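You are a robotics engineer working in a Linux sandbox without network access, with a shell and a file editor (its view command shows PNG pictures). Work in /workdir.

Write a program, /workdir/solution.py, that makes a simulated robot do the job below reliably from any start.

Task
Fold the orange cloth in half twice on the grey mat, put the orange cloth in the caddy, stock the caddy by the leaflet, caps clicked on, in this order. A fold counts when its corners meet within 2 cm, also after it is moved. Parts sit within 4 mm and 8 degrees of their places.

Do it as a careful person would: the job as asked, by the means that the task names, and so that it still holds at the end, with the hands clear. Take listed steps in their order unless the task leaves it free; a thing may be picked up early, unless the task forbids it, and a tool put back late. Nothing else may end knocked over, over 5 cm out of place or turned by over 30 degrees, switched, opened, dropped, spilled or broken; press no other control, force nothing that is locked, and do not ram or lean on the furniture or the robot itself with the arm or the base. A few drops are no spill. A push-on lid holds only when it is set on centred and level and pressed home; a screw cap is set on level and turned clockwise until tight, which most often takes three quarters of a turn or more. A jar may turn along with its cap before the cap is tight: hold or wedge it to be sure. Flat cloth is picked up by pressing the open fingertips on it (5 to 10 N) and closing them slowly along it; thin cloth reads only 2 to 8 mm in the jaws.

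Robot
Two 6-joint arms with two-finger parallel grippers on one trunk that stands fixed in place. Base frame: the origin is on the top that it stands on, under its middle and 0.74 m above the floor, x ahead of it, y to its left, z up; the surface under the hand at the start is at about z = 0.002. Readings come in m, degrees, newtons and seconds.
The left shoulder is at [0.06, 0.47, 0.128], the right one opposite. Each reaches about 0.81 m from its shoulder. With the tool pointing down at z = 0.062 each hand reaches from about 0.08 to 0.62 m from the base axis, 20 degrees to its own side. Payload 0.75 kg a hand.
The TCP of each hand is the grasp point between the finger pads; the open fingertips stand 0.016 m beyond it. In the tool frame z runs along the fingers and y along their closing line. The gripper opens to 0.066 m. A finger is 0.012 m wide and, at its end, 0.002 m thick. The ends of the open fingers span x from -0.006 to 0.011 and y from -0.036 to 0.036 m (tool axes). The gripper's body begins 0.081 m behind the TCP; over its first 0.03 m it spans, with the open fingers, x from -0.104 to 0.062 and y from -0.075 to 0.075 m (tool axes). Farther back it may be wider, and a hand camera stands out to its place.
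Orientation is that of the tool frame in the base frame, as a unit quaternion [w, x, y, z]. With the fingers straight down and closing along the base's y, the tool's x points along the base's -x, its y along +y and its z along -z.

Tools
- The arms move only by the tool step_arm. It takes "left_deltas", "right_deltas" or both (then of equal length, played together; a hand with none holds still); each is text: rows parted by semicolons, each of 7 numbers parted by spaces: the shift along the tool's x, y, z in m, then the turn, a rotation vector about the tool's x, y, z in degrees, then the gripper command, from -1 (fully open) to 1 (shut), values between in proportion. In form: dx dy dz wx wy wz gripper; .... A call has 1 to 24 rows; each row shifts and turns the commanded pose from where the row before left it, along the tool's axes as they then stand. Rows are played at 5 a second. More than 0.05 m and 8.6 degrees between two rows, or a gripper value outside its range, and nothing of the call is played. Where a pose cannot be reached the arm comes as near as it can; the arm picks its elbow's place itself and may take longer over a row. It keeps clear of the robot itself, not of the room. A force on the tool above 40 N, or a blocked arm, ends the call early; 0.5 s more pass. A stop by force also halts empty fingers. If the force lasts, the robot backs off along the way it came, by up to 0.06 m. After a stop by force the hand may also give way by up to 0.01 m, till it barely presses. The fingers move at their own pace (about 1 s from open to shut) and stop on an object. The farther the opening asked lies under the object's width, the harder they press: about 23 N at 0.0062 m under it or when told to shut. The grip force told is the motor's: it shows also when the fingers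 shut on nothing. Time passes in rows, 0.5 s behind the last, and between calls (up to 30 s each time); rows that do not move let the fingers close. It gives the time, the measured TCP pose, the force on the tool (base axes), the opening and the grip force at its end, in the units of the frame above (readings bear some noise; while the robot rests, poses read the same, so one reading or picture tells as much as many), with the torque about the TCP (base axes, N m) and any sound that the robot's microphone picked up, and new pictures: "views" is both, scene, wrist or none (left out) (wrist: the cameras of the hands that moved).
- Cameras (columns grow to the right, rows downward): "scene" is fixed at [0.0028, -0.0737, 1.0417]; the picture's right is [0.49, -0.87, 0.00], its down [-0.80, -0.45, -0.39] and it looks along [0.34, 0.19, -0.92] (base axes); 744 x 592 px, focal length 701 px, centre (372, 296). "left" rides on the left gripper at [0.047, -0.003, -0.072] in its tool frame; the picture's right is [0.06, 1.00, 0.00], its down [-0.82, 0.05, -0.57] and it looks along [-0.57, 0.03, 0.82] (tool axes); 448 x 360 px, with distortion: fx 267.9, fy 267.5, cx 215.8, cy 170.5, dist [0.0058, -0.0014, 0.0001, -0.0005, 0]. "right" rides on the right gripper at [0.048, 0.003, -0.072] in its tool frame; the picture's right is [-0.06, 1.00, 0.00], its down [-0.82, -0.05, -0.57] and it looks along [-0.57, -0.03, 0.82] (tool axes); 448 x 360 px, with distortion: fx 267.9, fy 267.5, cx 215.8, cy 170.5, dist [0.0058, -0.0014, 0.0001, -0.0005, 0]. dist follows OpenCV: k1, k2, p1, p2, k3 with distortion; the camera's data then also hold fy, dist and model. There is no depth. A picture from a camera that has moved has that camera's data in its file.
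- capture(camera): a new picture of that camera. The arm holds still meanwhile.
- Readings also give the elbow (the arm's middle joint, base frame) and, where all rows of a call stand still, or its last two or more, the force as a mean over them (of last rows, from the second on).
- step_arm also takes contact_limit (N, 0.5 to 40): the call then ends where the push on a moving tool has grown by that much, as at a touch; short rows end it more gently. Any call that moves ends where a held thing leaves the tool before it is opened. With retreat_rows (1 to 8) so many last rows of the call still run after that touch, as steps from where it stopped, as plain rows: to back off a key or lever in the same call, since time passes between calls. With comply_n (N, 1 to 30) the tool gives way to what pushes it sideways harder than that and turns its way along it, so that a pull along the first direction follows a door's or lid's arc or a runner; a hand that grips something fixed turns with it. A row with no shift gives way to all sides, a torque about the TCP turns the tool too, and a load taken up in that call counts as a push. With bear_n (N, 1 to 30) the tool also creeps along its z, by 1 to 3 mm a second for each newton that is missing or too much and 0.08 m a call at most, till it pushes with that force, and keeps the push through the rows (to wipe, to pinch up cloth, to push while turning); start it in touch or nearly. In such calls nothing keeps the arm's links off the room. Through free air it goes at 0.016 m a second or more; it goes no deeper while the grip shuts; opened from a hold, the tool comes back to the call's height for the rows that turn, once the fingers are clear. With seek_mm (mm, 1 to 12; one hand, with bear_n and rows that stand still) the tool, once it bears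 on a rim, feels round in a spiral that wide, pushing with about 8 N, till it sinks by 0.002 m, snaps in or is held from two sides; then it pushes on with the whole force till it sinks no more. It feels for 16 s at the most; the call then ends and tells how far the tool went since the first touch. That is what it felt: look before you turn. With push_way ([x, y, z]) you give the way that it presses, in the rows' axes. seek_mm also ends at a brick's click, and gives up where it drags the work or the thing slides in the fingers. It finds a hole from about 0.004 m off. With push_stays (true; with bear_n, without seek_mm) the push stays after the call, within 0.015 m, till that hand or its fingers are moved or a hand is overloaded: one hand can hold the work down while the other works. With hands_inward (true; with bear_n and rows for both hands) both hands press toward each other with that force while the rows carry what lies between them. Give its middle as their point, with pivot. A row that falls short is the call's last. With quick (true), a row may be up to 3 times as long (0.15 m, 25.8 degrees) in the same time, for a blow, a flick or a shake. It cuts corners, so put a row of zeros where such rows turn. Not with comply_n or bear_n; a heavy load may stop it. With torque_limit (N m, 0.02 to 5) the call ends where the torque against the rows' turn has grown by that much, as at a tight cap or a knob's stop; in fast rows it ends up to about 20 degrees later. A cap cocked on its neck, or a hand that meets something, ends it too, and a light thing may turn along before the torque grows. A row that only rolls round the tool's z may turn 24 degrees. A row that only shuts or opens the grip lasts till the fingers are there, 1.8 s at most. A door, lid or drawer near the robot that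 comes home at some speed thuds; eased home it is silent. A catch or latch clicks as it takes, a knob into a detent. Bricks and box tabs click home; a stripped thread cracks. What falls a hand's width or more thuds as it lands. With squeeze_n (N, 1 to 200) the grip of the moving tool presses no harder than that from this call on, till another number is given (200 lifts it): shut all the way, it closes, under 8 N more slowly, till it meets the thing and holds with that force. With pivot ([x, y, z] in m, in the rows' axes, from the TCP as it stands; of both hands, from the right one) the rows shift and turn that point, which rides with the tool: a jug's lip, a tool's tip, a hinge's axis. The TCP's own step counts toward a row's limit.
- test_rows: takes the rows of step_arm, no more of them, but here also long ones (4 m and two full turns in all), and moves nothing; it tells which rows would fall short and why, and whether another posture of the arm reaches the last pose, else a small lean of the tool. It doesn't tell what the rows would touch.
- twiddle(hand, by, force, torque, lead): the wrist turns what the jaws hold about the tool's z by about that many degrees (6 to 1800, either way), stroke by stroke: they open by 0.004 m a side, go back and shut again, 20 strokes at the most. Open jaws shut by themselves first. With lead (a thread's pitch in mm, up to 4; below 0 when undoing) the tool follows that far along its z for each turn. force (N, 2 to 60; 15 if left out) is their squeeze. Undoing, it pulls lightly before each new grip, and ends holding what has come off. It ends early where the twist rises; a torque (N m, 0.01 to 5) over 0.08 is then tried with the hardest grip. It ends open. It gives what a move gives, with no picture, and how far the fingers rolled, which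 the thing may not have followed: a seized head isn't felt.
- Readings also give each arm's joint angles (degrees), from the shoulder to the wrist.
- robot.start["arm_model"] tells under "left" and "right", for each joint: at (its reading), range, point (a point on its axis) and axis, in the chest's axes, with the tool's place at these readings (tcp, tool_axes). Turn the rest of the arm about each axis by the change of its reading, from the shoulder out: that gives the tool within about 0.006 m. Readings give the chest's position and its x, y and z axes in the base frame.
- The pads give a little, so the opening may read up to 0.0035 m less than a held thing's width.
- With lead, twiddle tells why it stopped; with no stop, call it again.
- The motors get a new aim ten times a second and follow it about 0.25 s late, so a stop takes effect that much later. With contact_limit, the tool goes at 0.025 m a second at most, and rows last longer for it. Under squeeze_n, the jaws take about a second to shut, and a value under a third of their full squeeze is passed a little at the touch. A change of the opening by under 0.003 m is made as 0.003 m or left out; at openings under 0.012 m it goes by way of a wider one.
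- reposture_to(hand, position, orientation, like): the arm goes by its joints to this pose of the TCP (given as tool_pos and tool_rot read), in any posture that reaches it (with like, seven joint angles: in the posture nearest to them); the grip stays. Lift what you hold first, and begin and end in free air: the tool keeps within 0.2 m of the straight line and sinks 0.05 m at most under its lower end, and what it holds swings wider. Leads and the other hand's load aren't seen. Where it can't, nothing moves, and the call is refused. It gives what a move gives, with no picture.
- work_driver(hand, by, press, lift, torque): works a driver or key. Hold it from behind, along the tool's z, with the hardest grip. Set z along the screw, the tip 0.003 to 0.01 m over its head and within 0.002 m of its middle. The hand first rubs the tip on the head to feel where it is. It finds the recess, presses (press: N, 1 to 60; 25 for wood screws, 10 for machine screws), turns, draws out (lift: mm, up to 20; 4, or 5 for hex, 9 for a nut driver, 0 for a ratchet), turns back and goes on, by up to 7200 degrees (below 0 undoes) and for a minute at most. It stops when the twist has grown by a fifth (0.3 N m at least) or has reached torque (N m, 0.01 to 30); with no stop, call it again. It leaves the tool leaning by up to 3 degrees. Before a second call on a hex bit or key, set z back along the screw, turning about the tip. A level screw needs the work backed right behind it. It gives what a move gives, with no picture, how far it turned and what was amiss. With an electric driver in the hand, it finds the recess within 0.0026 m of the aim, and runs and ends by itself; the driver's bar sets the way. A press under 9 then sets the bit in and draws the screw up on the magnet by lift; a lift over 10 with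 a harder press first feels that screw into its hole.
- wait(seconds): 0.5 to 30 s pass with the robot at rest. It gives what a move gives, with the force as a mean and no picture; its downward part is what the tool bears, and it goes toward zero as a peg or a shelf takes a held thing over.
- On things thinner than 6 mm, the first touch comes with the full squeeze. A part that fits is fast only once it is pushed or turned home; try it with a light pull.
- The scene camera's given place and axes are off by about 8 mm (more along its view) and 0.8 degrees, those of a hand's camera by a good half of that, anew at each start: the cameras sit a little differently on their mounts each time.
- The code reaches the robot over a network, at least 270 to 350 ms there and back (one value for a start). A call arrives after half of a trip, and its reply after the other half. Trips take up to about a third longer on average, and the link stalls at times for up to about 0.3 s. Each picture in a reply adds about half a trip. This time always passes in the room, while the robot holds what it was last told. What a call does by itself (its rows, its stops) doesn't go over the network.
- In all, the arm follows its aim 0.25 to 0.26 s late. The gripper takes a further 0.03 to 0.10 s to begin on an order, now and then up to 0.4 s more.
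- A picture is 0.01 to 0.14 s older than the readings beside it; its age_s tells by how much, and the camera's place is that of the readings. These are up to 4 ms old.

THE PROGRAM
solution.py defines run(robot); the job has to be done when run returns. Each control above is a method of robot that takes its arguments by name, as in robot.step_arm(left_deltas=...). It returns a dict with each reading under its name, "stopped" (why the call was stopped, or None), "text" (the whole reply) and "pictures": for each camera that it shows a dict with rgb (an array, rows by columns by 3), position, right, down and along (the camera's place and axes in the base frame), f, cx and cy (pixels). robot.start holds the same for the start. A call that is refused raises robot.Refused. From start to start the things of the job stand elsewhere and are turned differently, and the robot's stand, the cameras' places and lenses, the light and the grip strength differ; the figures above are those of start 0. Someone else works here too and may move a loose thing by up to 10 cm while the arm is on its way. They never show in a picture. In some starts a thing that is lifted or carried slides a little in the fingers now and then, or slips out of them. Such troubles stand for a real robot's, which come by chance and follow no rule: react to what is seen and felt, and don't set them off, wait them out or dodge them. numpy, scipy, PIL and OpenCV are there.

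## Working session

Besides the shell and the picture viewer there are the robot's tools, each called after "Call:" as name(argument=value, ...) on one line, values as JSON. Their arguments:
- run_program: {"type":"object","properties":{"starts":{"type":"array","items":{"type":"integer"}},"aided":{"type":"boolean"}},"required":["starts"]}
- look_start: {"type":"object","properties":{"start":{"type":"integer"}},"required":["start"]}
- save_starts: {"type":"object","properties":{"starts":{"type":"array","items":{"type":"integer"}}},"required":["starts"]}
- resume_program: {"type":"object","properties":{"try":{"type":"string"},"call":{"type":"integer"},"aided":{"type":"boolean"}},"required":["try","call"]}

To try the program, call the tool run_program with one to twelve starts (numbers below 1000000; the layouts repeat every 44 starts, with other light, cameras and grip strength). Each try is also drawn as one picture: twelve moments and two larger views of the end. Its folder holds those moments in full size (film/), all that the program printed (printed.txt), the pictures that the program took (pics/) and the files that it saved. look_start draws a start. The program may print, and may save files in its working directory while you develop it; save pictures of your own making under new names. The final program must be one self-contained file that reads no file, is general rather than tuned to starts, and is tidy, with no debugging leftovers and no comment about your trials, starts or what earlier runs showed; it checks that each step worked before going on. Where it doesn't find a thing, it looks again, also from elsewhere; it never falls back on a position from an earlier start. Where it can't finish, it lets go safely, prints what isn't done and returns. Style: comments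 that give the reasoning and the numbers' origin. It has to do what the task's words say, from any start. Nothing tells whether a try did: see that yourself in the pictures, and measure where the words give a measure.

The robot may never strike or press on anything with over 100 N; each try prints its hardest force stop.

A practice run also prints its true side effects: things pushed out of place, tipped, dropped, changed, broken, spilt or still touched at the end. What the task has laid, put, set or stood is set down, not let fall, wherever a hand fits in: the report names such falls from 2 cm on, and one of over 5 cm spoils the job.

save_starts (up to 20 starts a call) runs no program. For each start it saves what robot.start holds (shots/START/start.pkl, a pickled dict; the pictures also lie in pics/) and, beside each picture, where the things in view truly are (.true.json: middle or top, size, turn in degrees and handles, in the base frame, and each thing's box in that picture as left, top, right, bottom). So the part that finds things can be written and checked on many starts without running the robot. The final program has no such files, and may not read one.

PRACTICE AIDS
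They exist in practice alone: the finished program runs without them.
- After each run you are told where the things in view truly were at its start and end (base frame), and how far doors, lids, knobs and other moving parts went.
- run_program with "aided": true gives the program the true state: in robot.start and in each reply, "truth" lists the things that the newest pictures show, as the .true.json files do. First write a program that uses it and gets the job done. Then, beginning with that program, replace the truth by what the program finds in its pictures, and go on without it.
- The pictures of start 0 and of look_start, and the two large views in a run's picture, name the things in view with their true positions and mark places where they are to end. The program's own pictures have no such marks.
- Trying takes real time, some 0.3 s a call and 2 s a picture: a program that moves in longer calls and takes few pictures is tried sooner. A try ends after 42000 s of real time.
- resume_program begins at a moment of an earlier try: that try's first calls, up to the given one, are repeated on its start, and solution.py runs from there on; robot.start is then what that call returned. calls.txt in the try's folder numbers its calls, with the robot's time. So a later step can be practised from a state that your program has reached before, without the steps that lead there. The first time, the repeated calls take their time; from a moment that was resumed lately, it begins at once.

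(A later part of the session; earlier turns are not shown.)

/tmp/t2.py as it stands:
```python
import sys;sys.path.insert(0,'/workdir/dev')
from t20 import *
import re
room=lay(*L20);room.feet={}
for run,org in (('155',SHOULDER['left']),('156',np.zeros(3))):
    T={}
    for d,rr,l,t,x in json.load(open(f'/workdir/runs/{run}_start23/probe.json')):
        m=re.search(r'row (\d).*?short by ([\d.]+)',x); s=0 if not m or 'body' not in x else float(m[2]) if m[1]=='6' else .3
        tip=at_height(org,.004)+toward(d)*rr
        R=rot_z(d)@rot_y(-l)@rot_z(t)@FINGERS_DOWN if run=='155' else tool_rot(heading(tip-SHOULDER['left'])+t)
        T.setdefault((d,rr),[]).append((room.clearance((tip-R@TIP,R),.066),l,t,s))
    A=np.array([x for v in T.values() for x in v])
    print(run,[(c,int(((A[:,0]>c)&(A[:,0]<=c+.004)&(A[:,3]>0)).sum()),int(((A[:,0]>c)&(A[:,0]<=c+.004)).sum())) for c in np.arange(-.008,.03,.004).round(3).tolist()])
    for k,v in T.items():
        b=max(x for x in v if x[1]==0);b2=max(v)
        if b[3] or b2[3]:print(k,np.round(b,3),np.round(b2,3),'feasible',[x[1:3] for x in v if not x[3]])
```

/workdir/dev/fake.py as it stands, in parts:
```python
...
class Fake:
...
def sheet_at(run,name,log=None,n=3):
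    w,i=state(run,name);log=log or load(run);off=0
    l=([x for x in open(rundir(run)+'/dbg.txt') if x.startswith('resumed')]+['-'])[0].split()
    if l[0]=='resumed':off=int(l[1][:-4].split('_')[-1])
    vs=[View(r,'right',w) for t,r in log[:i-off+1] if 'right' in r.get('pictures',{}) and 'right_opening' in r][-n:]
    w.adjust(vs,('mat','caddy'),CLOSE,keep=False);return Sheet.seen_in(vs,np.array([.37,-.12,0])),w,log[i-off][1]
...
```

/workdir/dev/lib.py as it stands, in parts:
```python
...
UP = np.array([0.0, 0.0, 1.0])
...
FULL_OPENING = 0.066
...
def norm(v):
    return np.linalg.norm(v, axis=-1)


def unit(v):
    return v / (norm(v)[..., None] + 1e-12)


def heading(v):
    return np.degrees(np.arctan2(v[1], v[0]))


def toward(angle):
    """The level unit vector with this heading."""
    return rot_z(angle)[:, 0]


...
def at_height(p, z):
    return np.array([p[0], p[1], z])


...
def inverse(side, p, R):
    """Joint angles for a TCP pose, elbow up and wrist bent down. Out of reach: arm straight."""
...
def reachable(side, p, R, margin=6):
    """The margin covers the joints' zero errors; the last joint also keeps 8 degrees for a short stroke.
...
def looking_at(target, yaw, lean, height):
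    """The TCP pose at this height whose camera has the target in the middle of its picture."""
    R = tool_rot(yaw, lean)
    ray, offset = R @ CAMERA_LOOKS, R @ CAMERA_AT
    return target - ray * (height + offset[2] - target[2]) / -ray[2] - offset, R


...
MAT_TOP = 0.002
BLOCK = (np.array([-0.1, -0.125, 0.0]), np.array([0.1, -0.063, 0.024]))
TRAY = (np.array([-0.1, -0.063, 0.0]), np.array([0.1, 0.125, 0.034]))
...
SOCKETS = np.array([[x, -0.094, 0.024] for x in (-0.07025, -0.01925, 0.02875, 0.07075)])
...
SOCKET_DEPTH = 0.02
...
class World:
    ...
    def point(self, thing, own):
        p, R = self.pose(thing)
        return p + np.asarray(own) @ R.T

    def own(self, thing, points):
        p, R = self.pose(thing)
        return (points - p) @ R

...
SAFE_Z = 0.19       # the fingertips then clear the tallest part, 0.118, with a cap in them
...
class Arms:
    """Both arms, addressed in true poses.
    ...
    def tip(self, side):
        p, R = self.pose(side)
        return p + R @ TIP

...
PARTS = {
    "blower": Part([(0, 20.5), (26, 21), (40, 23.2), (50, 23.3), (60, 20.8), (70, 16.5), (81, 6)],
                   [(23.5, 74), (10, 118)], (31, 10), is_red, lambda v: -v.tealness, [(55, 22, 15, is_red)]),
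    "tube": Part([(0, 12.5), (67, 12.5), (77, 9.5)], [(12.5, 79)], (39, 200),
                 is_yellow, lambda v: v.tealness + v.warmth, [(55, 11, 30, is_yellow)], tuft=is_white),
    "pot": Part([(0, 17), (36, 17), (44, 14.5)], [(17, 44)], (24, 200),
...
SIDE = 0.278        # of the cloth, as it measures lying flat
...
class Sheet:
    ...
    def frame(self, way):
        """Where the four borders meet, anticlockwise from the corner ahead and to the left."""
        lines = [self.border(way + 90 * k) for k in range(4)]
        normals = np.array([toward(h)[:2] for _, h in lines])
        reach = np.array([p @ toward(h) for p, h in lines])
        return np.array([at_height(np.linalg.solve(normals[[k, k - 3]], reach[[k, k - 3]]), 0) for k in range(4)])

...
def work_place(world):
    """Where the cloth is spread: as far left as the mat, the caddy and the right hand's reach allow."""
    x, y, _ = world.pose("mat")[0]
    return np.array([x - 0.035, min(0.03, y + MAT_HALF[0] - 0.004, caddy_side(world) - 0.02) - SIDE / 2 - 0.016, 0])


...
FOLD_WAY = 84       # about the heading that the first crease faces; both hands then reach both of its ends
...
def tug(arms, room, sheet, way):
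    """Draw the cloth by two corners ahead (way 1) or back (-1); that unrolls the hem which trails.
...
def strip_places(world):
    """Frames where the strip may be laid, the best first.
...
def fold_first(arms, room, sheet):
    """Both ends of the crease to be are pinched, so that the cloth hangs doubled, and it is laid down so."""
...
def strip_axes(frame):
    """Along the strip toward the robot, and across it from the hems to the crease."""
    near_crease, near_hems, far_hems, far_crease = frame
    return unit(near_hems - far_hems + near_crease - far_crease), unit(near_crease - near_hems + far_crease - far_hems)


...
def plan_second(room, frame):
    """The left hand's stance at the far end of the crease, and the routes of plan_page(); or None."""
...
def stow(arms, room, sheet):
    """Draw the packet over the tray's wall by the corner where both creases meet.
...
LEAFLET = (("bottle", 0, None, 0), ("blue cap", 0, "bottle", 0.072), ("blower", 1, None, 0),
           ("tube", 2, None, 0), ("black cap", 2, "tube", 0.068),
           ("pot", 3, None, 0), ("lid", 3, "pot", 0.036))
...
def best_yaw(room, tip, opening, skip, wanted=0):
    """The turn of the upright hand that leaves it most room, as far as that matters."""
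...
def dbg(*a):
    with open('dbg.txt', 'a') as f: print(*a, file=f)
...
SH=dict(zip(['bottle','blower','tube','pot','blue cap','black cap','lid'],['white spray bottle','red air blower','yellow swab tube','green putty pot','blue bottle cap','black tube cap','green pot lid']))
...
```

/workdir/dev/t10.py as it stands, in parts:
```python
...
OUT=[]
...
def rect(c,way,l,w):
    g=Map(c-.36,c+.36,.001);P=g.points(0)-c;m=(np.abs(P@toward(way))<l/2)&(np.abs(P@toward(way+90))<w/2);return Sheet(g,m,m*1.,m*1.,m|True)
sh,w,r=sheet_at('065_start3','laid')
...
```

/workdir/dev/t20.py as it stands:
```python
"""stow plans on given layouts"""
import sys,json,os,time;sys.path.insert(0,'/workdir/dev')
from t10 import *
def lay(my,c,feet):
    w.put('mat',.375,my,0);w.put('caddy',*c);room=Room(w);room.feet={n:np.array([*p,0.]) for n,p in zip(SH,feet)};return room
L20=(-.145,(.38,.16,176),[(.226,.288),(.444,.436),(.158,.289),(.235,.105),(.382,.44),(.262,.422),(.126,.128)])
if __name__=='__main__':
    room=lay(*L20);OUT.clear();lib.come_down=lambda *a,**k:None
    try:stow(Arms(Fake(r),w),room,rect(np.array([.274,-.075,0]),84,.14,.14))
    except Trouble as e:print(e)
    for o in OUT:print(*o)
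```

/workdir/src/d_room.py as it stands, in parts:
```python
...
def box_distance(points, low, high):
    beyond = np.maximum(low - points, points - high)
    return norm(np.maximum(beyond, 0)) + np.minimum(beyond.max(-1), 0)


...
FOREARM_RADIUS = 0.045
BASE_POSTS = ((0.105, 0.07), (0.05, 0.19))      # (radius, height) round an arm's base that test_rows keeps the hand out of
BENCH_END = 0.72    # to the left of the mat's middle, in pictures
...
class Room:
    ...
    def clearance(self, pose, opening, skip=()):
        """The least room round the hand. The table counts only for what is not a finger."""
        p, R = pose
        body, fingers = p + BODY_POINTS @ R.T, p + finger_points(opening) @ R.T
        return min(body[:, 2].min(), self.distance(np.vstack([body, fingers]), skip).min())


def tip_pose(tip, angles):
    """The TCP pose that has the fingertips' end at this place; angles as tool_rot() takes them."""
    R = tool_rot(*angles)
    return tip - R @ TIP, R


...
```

```bash
cd /workdir; sed -i 's/BASE_POSTS = ((0.105, 0.07), (0.05, 0.19))/BASE_POSTS = ((0.115, 0.065), (0.05, 0.19))/' src/d_room.py; python dev/build.py lib; python /tmp/t2.py | head -7 | cut -c1-220
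cat > dev/t21.py <<'E'
"""Monte-Carlo of the plans on random layouts"""
import sys;sys.path.insert(0,'/workdir/dev')
from t20 import *
lib.come_down=lambda *a,**k:None
def random_layout(seed):
    g=np.random.default_rng(seed);my=g.choice([-.195,-.145,-.145,-.095,-.045])
    c=(.415,my+.345,-90)
    if seed%2:c=(g.uniform(.37,.43),my+g.uniform(.265,.34),g.choice([180,180,180,0,90])+g.uniform(-7,7))
    room=lay(my,c,[])
    for n in SH:
        while True:
            p=np.array([g.uniform(.02,.5),g.uniform(-.05,my+.65),0])
            if (box_distance(w.own('caddy',p),BLOCK[0],TRAY[1])>.04 and (np.abs(p[:2]-[.375,my])-[.188,.208]).max()>.04 and .135<norm(p[:2]-[.06,.47])<.52 and norm(p)>.097
                and not(p[0]<.17 and p[1]>.4) and all(norm(p-q)>.057 for q in room.feet.values())):break
        room.feet[n]=p
    return room,my,c,g
def check(seed):
    room,my,c,g=random_layout(seed);bad=[];arms=Arms(Fake(r),w);flat=rect(work_place(w)+[.015,0,0],-4,.279,.279)
    for way in (1,-1):
        if not tug(arms,room,flat,way):bad.append('tug%d'%way)
    OUT.clear()
    try:
        fold_first(arms,room,flat);o=[o for o in OUT if o[0]=='## way'][-1];way=o[1];near,far=np.array(o[2])*1e-3;n=len([o for o in OUT if o[0]=='theta'])
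        along,across=toward(way+90),toward(way);near=np.r_[near,0]
        for dx,dy,dw in((0,0,0),(.006,.006,3),(0,-.006,-3),(-.006,.008,0)):
            c0=near+[dx,dy,0];al,ac=toward(way+dw+90),toward(way+dw)
            if not plan_second(room,rect(c0-al*SIDE/2-ac*.072,way+dw,.144,SIDE).frame(FOLD_WAY)+UP*MAT_TOP):bad.append('second%s'%((dx,dy,dw),))
            mid=c0-al*.071-ac*.071
            try:OUT.clear();stow(arms,room,rect(mid,way+dw,.144,.144))
            except Trouble as e:bad.append('stow%s'%((dx,dy,dw),))
            corner=c0-ac*.142
            poses=(looking_at(corner+(ac-al)*0.009,heading(-al)+t,10,0.045) for t in (0,15,30,45))
            if not any(reachable('right',*p) and room.clearance(p,FULL_OPENING)>.012 for p in poses):bad.append('see%s'%((dx,dy,dw),))
    except Trouble as e:bad.append(str(e));way=n=None
    for name,socket,under,seat in LEAFLET:
        part=PARTS[name];op=min(2*part.radius+.018,FULL_OPENING);tip=room.feet[name]+UP*part.grip;yaw=best_yaw(room,tip,op,(name,));pose=tip_pose(tip,(yaw,0,0))
        cl=room.clearance(pose,op,(name,))
        if cl<.004 or not reachable('left',*pose):bad.append('pick %s %.3f %s'%(name,cl,tip[:2].round(3)))
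        del room.feet[name];own=SOCKETS[socket]+UP*(seat-SOCKET_DEPTH);tip=w.point('caddy',own)+UP*(part.grip+.008);op=2*part.radius+.01
        yaw=best_yaw(room,tip,op,(under,));pose=tip_pose(tip,(yaw,0,0));cl=room.clearance(pose,op,(under,))
        if cl<.003 or not all(reachable('left',*tip_pose(at_height(tip,z),(yaw,0,0))) for z in(tip[2],SAFE_Z)):bad.append('put %s %.3f'%(name,cl))
        room.stocked[name]=own
    print(seed,my,np.round(c,3),way,n,bad,flush=True)
if __name__=='__main__':
    for s in eval(sys.argv[1]):check(s)
E
(timeout 560 python dev/t21.py "range(0,200,2)" > /tmp/mc0.txt 2>&1 &); timeout 560 python dev/t21.py "range(1,200,2)" > /tmp/mc1.txt 2>&1; wc -l /tmp/mc?.txt; cat /tmp/mc?.txt | grep -v '\[\]$' | grep -v '^unreach' | cut -c1-230
```

```text
155 [(-0.008, 0, 0), (-0.004, 13, 26), (0.0, 4, 25), (0.004, 0, 3), (0.008, 2, 9), (0.012, 0, 14), (0.016, 0, 22), (0.02, 0, 22), (0.024, 0, 6), (0.028, 0, 13)]
(0, 0.1) [-0.021  0.     0.     0.082] [ -0.014 -30.      0.      0.086] feasible []
(0, 0.115) [-0.008  0.     0.     0.082] [  0.    -30.      0.      0.078] feasible []
(0, 0.13) [0.004 0.    0.    0.024] [  0.015 -30.      0.      0.   ] feasible [(-15, 0), (-30, 0)]
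(-60, 0.1) [-0.021  0.     0.     0.085] [ -0.014 -30.      0.      0.083] feasible []
(-60, 0.115) [-0.008  0.     0.     0.08 ] [  0.    -30.      0.      0.077] feasible []
(-60, 0.13) [0.004 0.    0.    0.02 ] [  0.015 -30.      0.      0.   ] feasible [(-15, 0), (-15, -30), (-30, 0), (-30, -30), (-30, 130)]
  53 /tmp/mc0.txt
  45 /tmp/mc1.txt
  98 total
0 -0.045 [  0.415   0.3   -90.   ] 84 2 ['second(0.006, 0.006, 3)']
2 -0.045 [  0.415   0.3   -90.   ] 84 2 ['second(0.006, 0.006, 3)']
4 -0.095 [  0.415   0.25  -90.   ] 84 2 ['second(0.006, 0.006, 3)']
6 -0.145 [  0.415   0.2   -90.   ] 84 2 ['second(0.006, 0.006, 3)']
8 -0.095 [  0.415   0.25  -90.   ] 84 2 ['second(0.006, 0.006, 3)']
10 -0.095 [  0.415   0.25  -90.   ] 84 2 ['second(0.006, 0.006, 3)', 'pick blue cap 0.002 [0.092 0.033]']
12 -0.095 [  0.415   0.25  -90.   ] 84 2 ['second(0.006, 0.006, 3)']
16 -0.145 [  0.415   0.2   -90.   ] 84 2 ['second(0.006, 0.006, 3)']
18 -0.045 [  0.415   0.3   -90.   ] 84 2 ['second(0.006, 0.006, 3)', 'pick blue cap 0.002 [0.078 0.062]']
20 -0.045 [  0.415   0.3   -90.   ] 84 2 ['second(0.006, 0.006, 3)']
22 -0.095 [  0.415   0.25  -90.   ] 84 2 ['second(0.006, 0.006, 3)']
24 -0.145 [  0.415   0.2   -90.   ] 84 2 ['second(0.006, 0.006, 3)']
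26 -0.045 [  0.415   0.3   -90.   ] 84 2 ['second(0.006, 0.006, 3)']
28 -0.095 [  0.415   0.25  -90.   ] 84 2 ['second(0.006, 0.006, 3)']
32 -0.045 [  0.415   0.3   -90.   ] 84 2 ['second(0.006, 0.006, 3)']
36 -0.145 [  0.415   0.2   -90.   ] 84 2 ['second(0.006, 0.006, 3)']
38 -0.145 [  0.415   0.2   -90.   ] 84 2 ['second(0.006, 0.006, 3)']
40 -0.145 [  0.415   0.2   -90.   ] 84 2 ['second(0.006, 0.006, 3)']
44 -0.095 [  0.415   0.25  -90.   ] 84 2 ['second(0.006, 0.006, 3)']
46 -0.145 [  0.415   0.2   -90.   ] 84 2 ['second(0.006, 0.006, 3)']
50 -0.095 [  0.415   0.25  -90.   ] 84 2 ['second(0.006, 0.006, 3)']
52 -0.045 [  0.415   0.3   -90.   ] 84 2 ['second(0.006, 0.006, 3)']
54 -0.145 [  0.415   0.2   -90.   ] 84 2 ['second(0.006, 0.006, 3)']
56 -0.145 [  0.415   0.2   -90.   ] 84 3 ['second(0.006, 0.006, 3)']
58 -0.145 [  0.415   0.2   -90.   ] 84 2 ['second(0.006, 0.006, 3)']
62 -0.145 [  0.415   0.2   -90.   ] 84 2 ['second(0.006, 0.006, 3)']
64 -0.145 [  0.415   0.2   -90.   ] 84 2 ['second(0.006, 0.006, 3)']
66 -0.045 [  0.415   0.3   -90.   ] 84 2 ['second(0.006, 0.006, 3)']
68 -0.145 [  0.415   0.2   -90.   ] 84 2 ['second(0.006, 0.006, 3)']
70 -0.095 [  0.415   0.25  -90.   ] 84 9 ['second(0, 0, 0)', 'second(0, -0.006, -3)', 'second(-0.006, 0.008, 0)', 'pick tube 0.003 [0.044 0.092]']
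72 -0.045 [  0.415   0.3   -90.   ] 84 2 ['second(0.006, 0.006, 3)']
76 -0.145 [  0.415   0.2   -90.   ] 84 2 ['second(0.006, 0.006, 3)']
78 -0.095 [  0.415   0.25  -90.   ] 84 2 ['second(0.006, 0.006, 3)']
80 -0.045 [  0.415   0.3   -90.   ] 84 2 ['second(0.006, 0.006, 3)']
82 -0.095 [  0.415   0.25  -90.   ] 84 2 ['second(0.006, 0.006, 3)']
84 -0.095 [  0.415   0.25  -90.   ] 84 2 ['second(0.006, 0.006, 3)', 'pick blue cap 0.001 [0.21  0.487]']
86 -0.045 [  0.415   0.3   -90.   ] 84 2 ['second(0.006, 0.006, 3)']
88 -0.145 [  0.415   0.2   -90.   ] 84 2 ['second(0.006, 0.006, 3)']
90 -0.095 [  0.415   0.25  -90.   ] 84 2 ['second(0.006, 0.006, 3)', 'pick blue cap -0.004 [0.073 0.081]']
92 -0.145 [  0.415   0.2   -90.   ] 84 2 ['second(0.006, 0.006, 3)']
96 -0.045 [  0.415   0.3   -90.   ] 84 2 ['second(0.006, 0.006, 3)']
98 -0.145 [  0.415   0.2   -90.   ] 84 2 ['second(0.006, 0.006, 3)']
100 -0.095 [  0.415   0.25  -90.   ] 84 2 ['second(0.006, 0.006, 3)', 'pick blue cap -0.004 [0.083 0.328]']
102 -0.145 [  0.415   0.2   -90.   ] 84 2 ['second(0.006, 0.006, 3)']
104 -0.095 [  0.415   0.25  -90.   ] 84 2 ['second(0.006, 0.006, 3)']
1 -0.145 [  0.427   0.131 186.281] 84 2 ['second(0.006, 0.006, 3)']
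3 -0.045 [  0.384   0.28  181.15 ] 84 2 ['second(0.006, 0.006, 3)']
5 -0.095 [ 0.418  0.209 87.001] 84 2 ['second(0.006, 0.006, 3)', 'put bottle 0.028', 'put blue cap 0.062', 'put blower -0.009']
7 -0.045 [ 0.424  0.278 -3.847] 84 2 ['second(0.006, 0.006, 3)']
9 -0.145 [ 0.387  0.165 93.885] 84 3 ['put bottle 0.027', 'put blue cap 0.061', 'put blower -0.010']
11 -0.195 [  0.4     0.115 173.402] 84 3 ['second(0.006, 0.006, 3)']
13 -0.045 [ 0.421  0.281 86.66 ] 84 2 ['second(0.006, 0.006, 3)']
15 -0.045 [ 0.419  0.246 -6.372] 84 2 ['second(0.006, 0.006, 3)', 'put pot 0.007', 'put lid 0.018']
17 -0.095 [ 0.38   0.212 88.153] 84 2 ['second(0.006, 0.006, 3)', 'put bottle 0.028', 'put blue cap 0.062']
19 -0.145 [  0.426   0.141 173.841] 84 2 ['second(0.006, 0.006, 3)']
21 -0.145 [ 0.406  0.173 -5.753] 84 2 ['put tube 0.008', 'put black cap 0.018', 'put pot 0.007', 'put lid 0.015']
23 -0.195 [ 0.408  0.08  -5.408] None None ['tug1', 'there is no room to fold the cloth', 'put bottle 0.020', 'put blue cap 0.058', 'put blower 0.009', 'put tube 0.005', 'put black cap 0.016', 'put pot 0.007', 'put lid 0.012']
25 -0.145 [  0.37    0.136 178.152] 84 2 ['second(0.006, 0.006, 3)']
27 -0.195 [ 0.389  0.079 -2.47 ] None None ['tug1', 'there is no room to fold the cloth', 'put bottle 0.020', 'put blue cap 0.058', 'put blower 0.007', 'put tube 0.004', 'put black cap 0.015', 'put pot 0.005', 'put lid 0.010']
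29 -0.045 [  0.4     0.259 176.713] 84 2 ['second(0.006, 0.006, 3)']
31 -0.145 [ 0.374  0.17  89.616] 84 3 ['second(0.006, 0.006, 3)', 'put bottle 0.028', 'put blue cap 0.061']
33 -0.045 [  0.404   0.288 176.559] 90 13 ['second(0.006, 0.006, 3)', 'second(-0.006, 0.008, 0)']
37 -0.195 [0.41  0.075 2.839] None None ['tug1', 'there is no room to fold the cloth', 'put bottle 0.020', 'put blue cap 0.058', 'put blower 0.006', 'put tube 0.003', 'put black cap 0.014', 'put pot 0.003', 'put lid 0.008']
39 -0.045 [  0.402   0.23  177.289] 84 2 ['second(0.006, 0.006, 3)']
41 -0.095 [ 0.416  0.179 94.578] 84 2 ['second(0.006, 0.006, 3)', 'put bottle 0.028', 'put blue cap 0.061', 'put blower -0.009']
43 -0.145 [0.373 0.122 4.749] 84 2 ['second(0.006, 0.006, 3)', 'put blower 0.005', 'put tube 0.003', 'put black cap 0.014', 'put pot 0.002', 'put lid 0.008']
45 -0.045 [  0.402   0.277 184.364] 84 2 ['second(0.006, 0.006, 3)']
47 -0.195 [ 0.415  0.105 -5.548] 84 2 ['second(0.006, 0.006, 3)', 'put bottle 0.020', 'put blue cap 0.058', 'put blower 0.009', 'put tube 0.006', 'put black cap 0.017', 'put pot 0.007', 'put lid 0.013']
49 -0.195 [  0.406   0.099 181.732] 78 36 ['second(0, -0.006, -3)']
51 -0.145 [ 0.388  0.139 86.117] 84 2 ['put bottle 0.028', 'put blue cap 0.061', 'put blower -0.010']
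53 -0.095 [  0.413   0.195 186.063] 84 2 ['second(0.006, 0.006, 3)']
55 -0.045 [ 0.422  0.236 86.221] 84 2 ['second(0.006, 0.006, 3)', 'put bottle 0.028', 'put blue cap 0.063']
57 -0.195 [ 0.398  0.133 -2.236] 84 2 ['second(0.006, 0.006, 3)', 'put blower 0.009', 'put tube 0.005', 'put black cap 0.016', 'put pot 0.007', 'put lid 0.012']
59 -0.095 [  0.42    0.179 178.284] 84 2 ['second(0.006, 0.006, 3)']
63 -0.145 [  0.43    0.135 180.074] 84 3 ['second(0.006, 0.006, 3)']
65 -0.195 [  0.401   0.098 176.201] 78 26 ['second(0.006, 0.006, 3)', 'second(0, -0.006, -3)', 'pick bottle -0.001 [ 0.089 -0.045]']
67 -0.095 [  0.378   0.209 177.161] 84 14 ['second(-0.006, 0.008, 0)']
69 -0.195 [  0.402   0.135 183.287] 84 2 ['second(0.006, 0.006, 3)']
71 -0.045 [  0.402   0.277 181.887] 84 2 ['second(0.006, 0.006, 3)']
73 -0.045 [  0.388   0.24  186.792] 84 3 ['second(0.006, 0.006, 3)', 'pick pot 0.001 [0.076 0.067]']
75 -0.095 [  0.379   0.22  182.581] 84 2 ['second(0.006, 0.006, 3)']
77 -0.195 [ 0.403  0.088 -2.318] 78 23 ['tug1', 'second(0.006, 0.006, 3)', 'put bottle 0.020', 'put blue cap 0.058', 'put blower 0.008', 'put tube 0.004', 'put black cap 0.015', 'put pot 0.005', 'put lid 0.010']
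79 -0.195 [ 0.374  0.139 83.5  ] 84 2 ['put bottle 0.028', 'put blue cap 0.061', 'put blower -0.011']
81 -0.195 [  0.383   0.138 181.546] 84 3 ['second(0.006, 0.006, 3)']
83 -0.095 [  0.373   0.217 177.305] 84 2 ['second(0.006, 0.006, 3)']
85 -0.095 [  0.398   0.205 179.693] 84 2 ['second(0.006, 0.006, 3)']
87 -0.095 [  0.417   0.183 179.732] 84 2 ['second(0.006, 0.006, 3)']
89 -0.045 [  0.416   0.275 173.275] 84 2 ['second(0.006, 0.006, 3)']
```

```bash
cd /workdir; grep -c . src/*.py | tr '\n' ' '; grep -n "BASE_POSTS" src/d_room.py; grep -l "strip lies out of reach" runs/1[2-5]*/dbg.txt; grep -h "^## STOP" runs/1[3-5]*/dbg.txt | sort | uniq -c | cut -c1-150; grep -l "^sheet strip" runs/1[3-5]*/dbg.txt | wc -l; python - <<'E'
import glob,re,numpy as np,ast
D=[]
for f in sorted(glob.glob('/workdir/runs/14*/dbg.txt')+glob.glob('/workdir/runs/15*/dbg.txt')):
    L=open(f).read().split('\n');pl=None
    for i,l in enumerate(L):
        if l.startswith('## way'): pl=int(l.split()[2]),np.array(ast.literal_eval(l.split(' ',3)[3]))
        if l.startswith('## strip') and pl and L[i+1].startswith('cloth'):
            c=np.array(ast.literal_eval(L[i+1][6:L[i+1].index(']]')+2]))[:,:2];c=c[np.argsort(c[:,0])]
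            near,far=c[:2].mean(0),c[2:].mean(0);w=np.radians(pl[0]);ac=np.array([np.cos(w),np.sin(w)])*144
            h=np.degrees(np.arctan2(*(far-near)[::-1]))+90
            if np.linalg.norm(far-near)>250:D.append((*(far-(pl[1][1]-ac)),h-pl[0]))
            pl=None
D=np.array(D);print(len(D),np.median(D,0).round(1),np.percentile(D,[5,95],axis=0).round(1))
E
```

```text
src/a_kin.py:124 src/b_view.py:400 src/c_arm.py:191 src/d_room.py:151 src/e_find.py:215 src/f_sheet.py:152 src/g_cloth.py:172 src/g_fold.py:402 src/h_stock.py:385 src/i_run.py:24 31:BASE_POSTS = ((0.115, 0.065), (0.05, 0.19))      # (radius, height) round an arm's base that test_rows keeps the hand out of
91:        found += [post_distance(points, at_height(shoulder, 0), *post) for shoulder in SHOULDER.values() for post in BASE_POSTS]
runs/137_start58/dbg.txt
      2 ## STOP None
      1 ## STOP stopped in row 7 (right hand): the arm was blocked; the commanded pose is now the measured one
     11 ## STOP the cloth does not lie as it should
      1 ## STOP the strip lies out of reach
32
23 [ 0.6 13.7  1.9] [[-88.2   6.3   0.2]
 [  6.  137.2  92.4]]
```

```bash
cd /workdir; cat > /tmp/t3.py <<'E'
import sys;sys.path.insert(0,'/workdir/dev')
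from t21 import *
def elbows(frame):
    along,across=strip_axes(frame)
    clamp=tip_pose(frame[2]+unit(along+across)*0.03,(heading(along+across),35,10))
    p0=tip_pose(at_height(frame[1]+across*0.013-along*.21,.06),(heading(across),28,10))
    return round(inverse('right',*clamp)[2]),round(inverse('right',*p0)[2])
room=lay(-.145,(.415,.2,-90),[])
strip=next(strip_places(w));print(strip.round(3).tolist())
for dx in (0,.006):
  for dy in (0,.006,.012,.018,.024):
    f=strip+[dx,0,0];f[2:]+=[0,dy,0];OUT.clear();p=plan_second(room,f);print(dx,dy,elbows(f),bool(p),OUT[-1][1:])
import glob
for run in sorted(glob.glob('/workdir/runs/14[3-8]*/state_strip*'))[:40]:
    n=run.split('/')[-2]
    try:
        sh,w2,_=sheet_at(n,'strip');f=sh.frame(FOLD_WAY)+UP*MAT_TOP;print(n,(f[2,:2]*1e3).round(),round(heading(strip_axes(f)[1])),elbows(f),end=' | ')
    except Exception as e:print(n,'x',end=' | ')
E
timeout 500 python /tmp/t3.py | cut -c1-2000
```

```text
[[0.216, 0.044, 0.002], [0.201, -0.099, 0.002], [0.477, -0.128, 0.002], [0.493, 0.015, 0.002]]
0 0 (45, 89) True ([-6, 20, -15], '11/-34 4/-34 -3/-33 -7/-33 -8/-33 -8/-33 R 36/1')
0 0.006 (42, 88) True ([-4, 15, -15], '12/-34 5/-34 -2/-33 -6/-33 -7/-33 -7/-33 R 36/1')
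0 0.012 (40, 87) True ([-3, 20, -10], '13/-33 6/-34 -1/-33 -5/-33 -6/-33 -6/-25 R 36/1')
0 0.018 (36, 87) True ([-2, 20, -10], '13/-33 6/-33 -1/-33 -5/-33 -6/-33 -6/-25 R 36/1')
0 0.024 (32, 86) True ([-1, 20, -10], '14/-33 7/-33 0/-33 -4/-33 -5/-33 -5/-25 R 36/1')
0.006 0 (42, 88) True ([-6, 20, -15], '11/-34 4/-34 -3/-33 -7/-33 -8/-33 -8/-33 R 39/-3')
0.006 0.006 (39, 87) True ([-4, 20, -15], '12/-34 5/-34 -2/-33 -6/-33 -7/-33 -7/-33 R 39/-3')
0.006 0.012 (35, 86) True ([-3, 20, -10], '13/-33 6/-34 -1/-33 -5/-33 -6/-33 -6/-25 R 39/-3')
0.006 0.018 (31, 85) True ([-2, 20, -10], '13/-33 6/-33 -1/-33 -5/-33 -6/-33 -6/-25 R 39/-3')
0.006 0.024 (26, 84) False ([-1, 20, -10], False)
145_start101 x | 145_start102 x | 145_start105 x | 145_start143 x | 145_start89 x | 145_start90 x | 145_start92 x | 145_start95 x | 145_start97 x | 145_start98 x | 147_start100 [ 478. -126.] 85 (42, 89) | 147_start101 [ 489. -123.] 86 (33, 86) | 147_start102 [ 487. -226.] 85 (62, 101) | 147_start105 [ 458. -123.] 86 (52, 94) | 147_start143 [ 480. -125.] 85 (41, 89) | 147_start94 [ 482. -126.] 85 (40, 88) | 148_start105 [ 472. -118.] 87 (41, 94) | 148_start105 [ 472. -118.] 87 (41, 94) | 148_start105 [ 472. -118.] 87 (41, 94) | 148_start90 [ 481. -142.] 86 (45, 90) | 148_start97 [ 485. -123.] 86 (36, 87) | 148_start98 [ 491. -123.] 86 (31, 86) | 
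```

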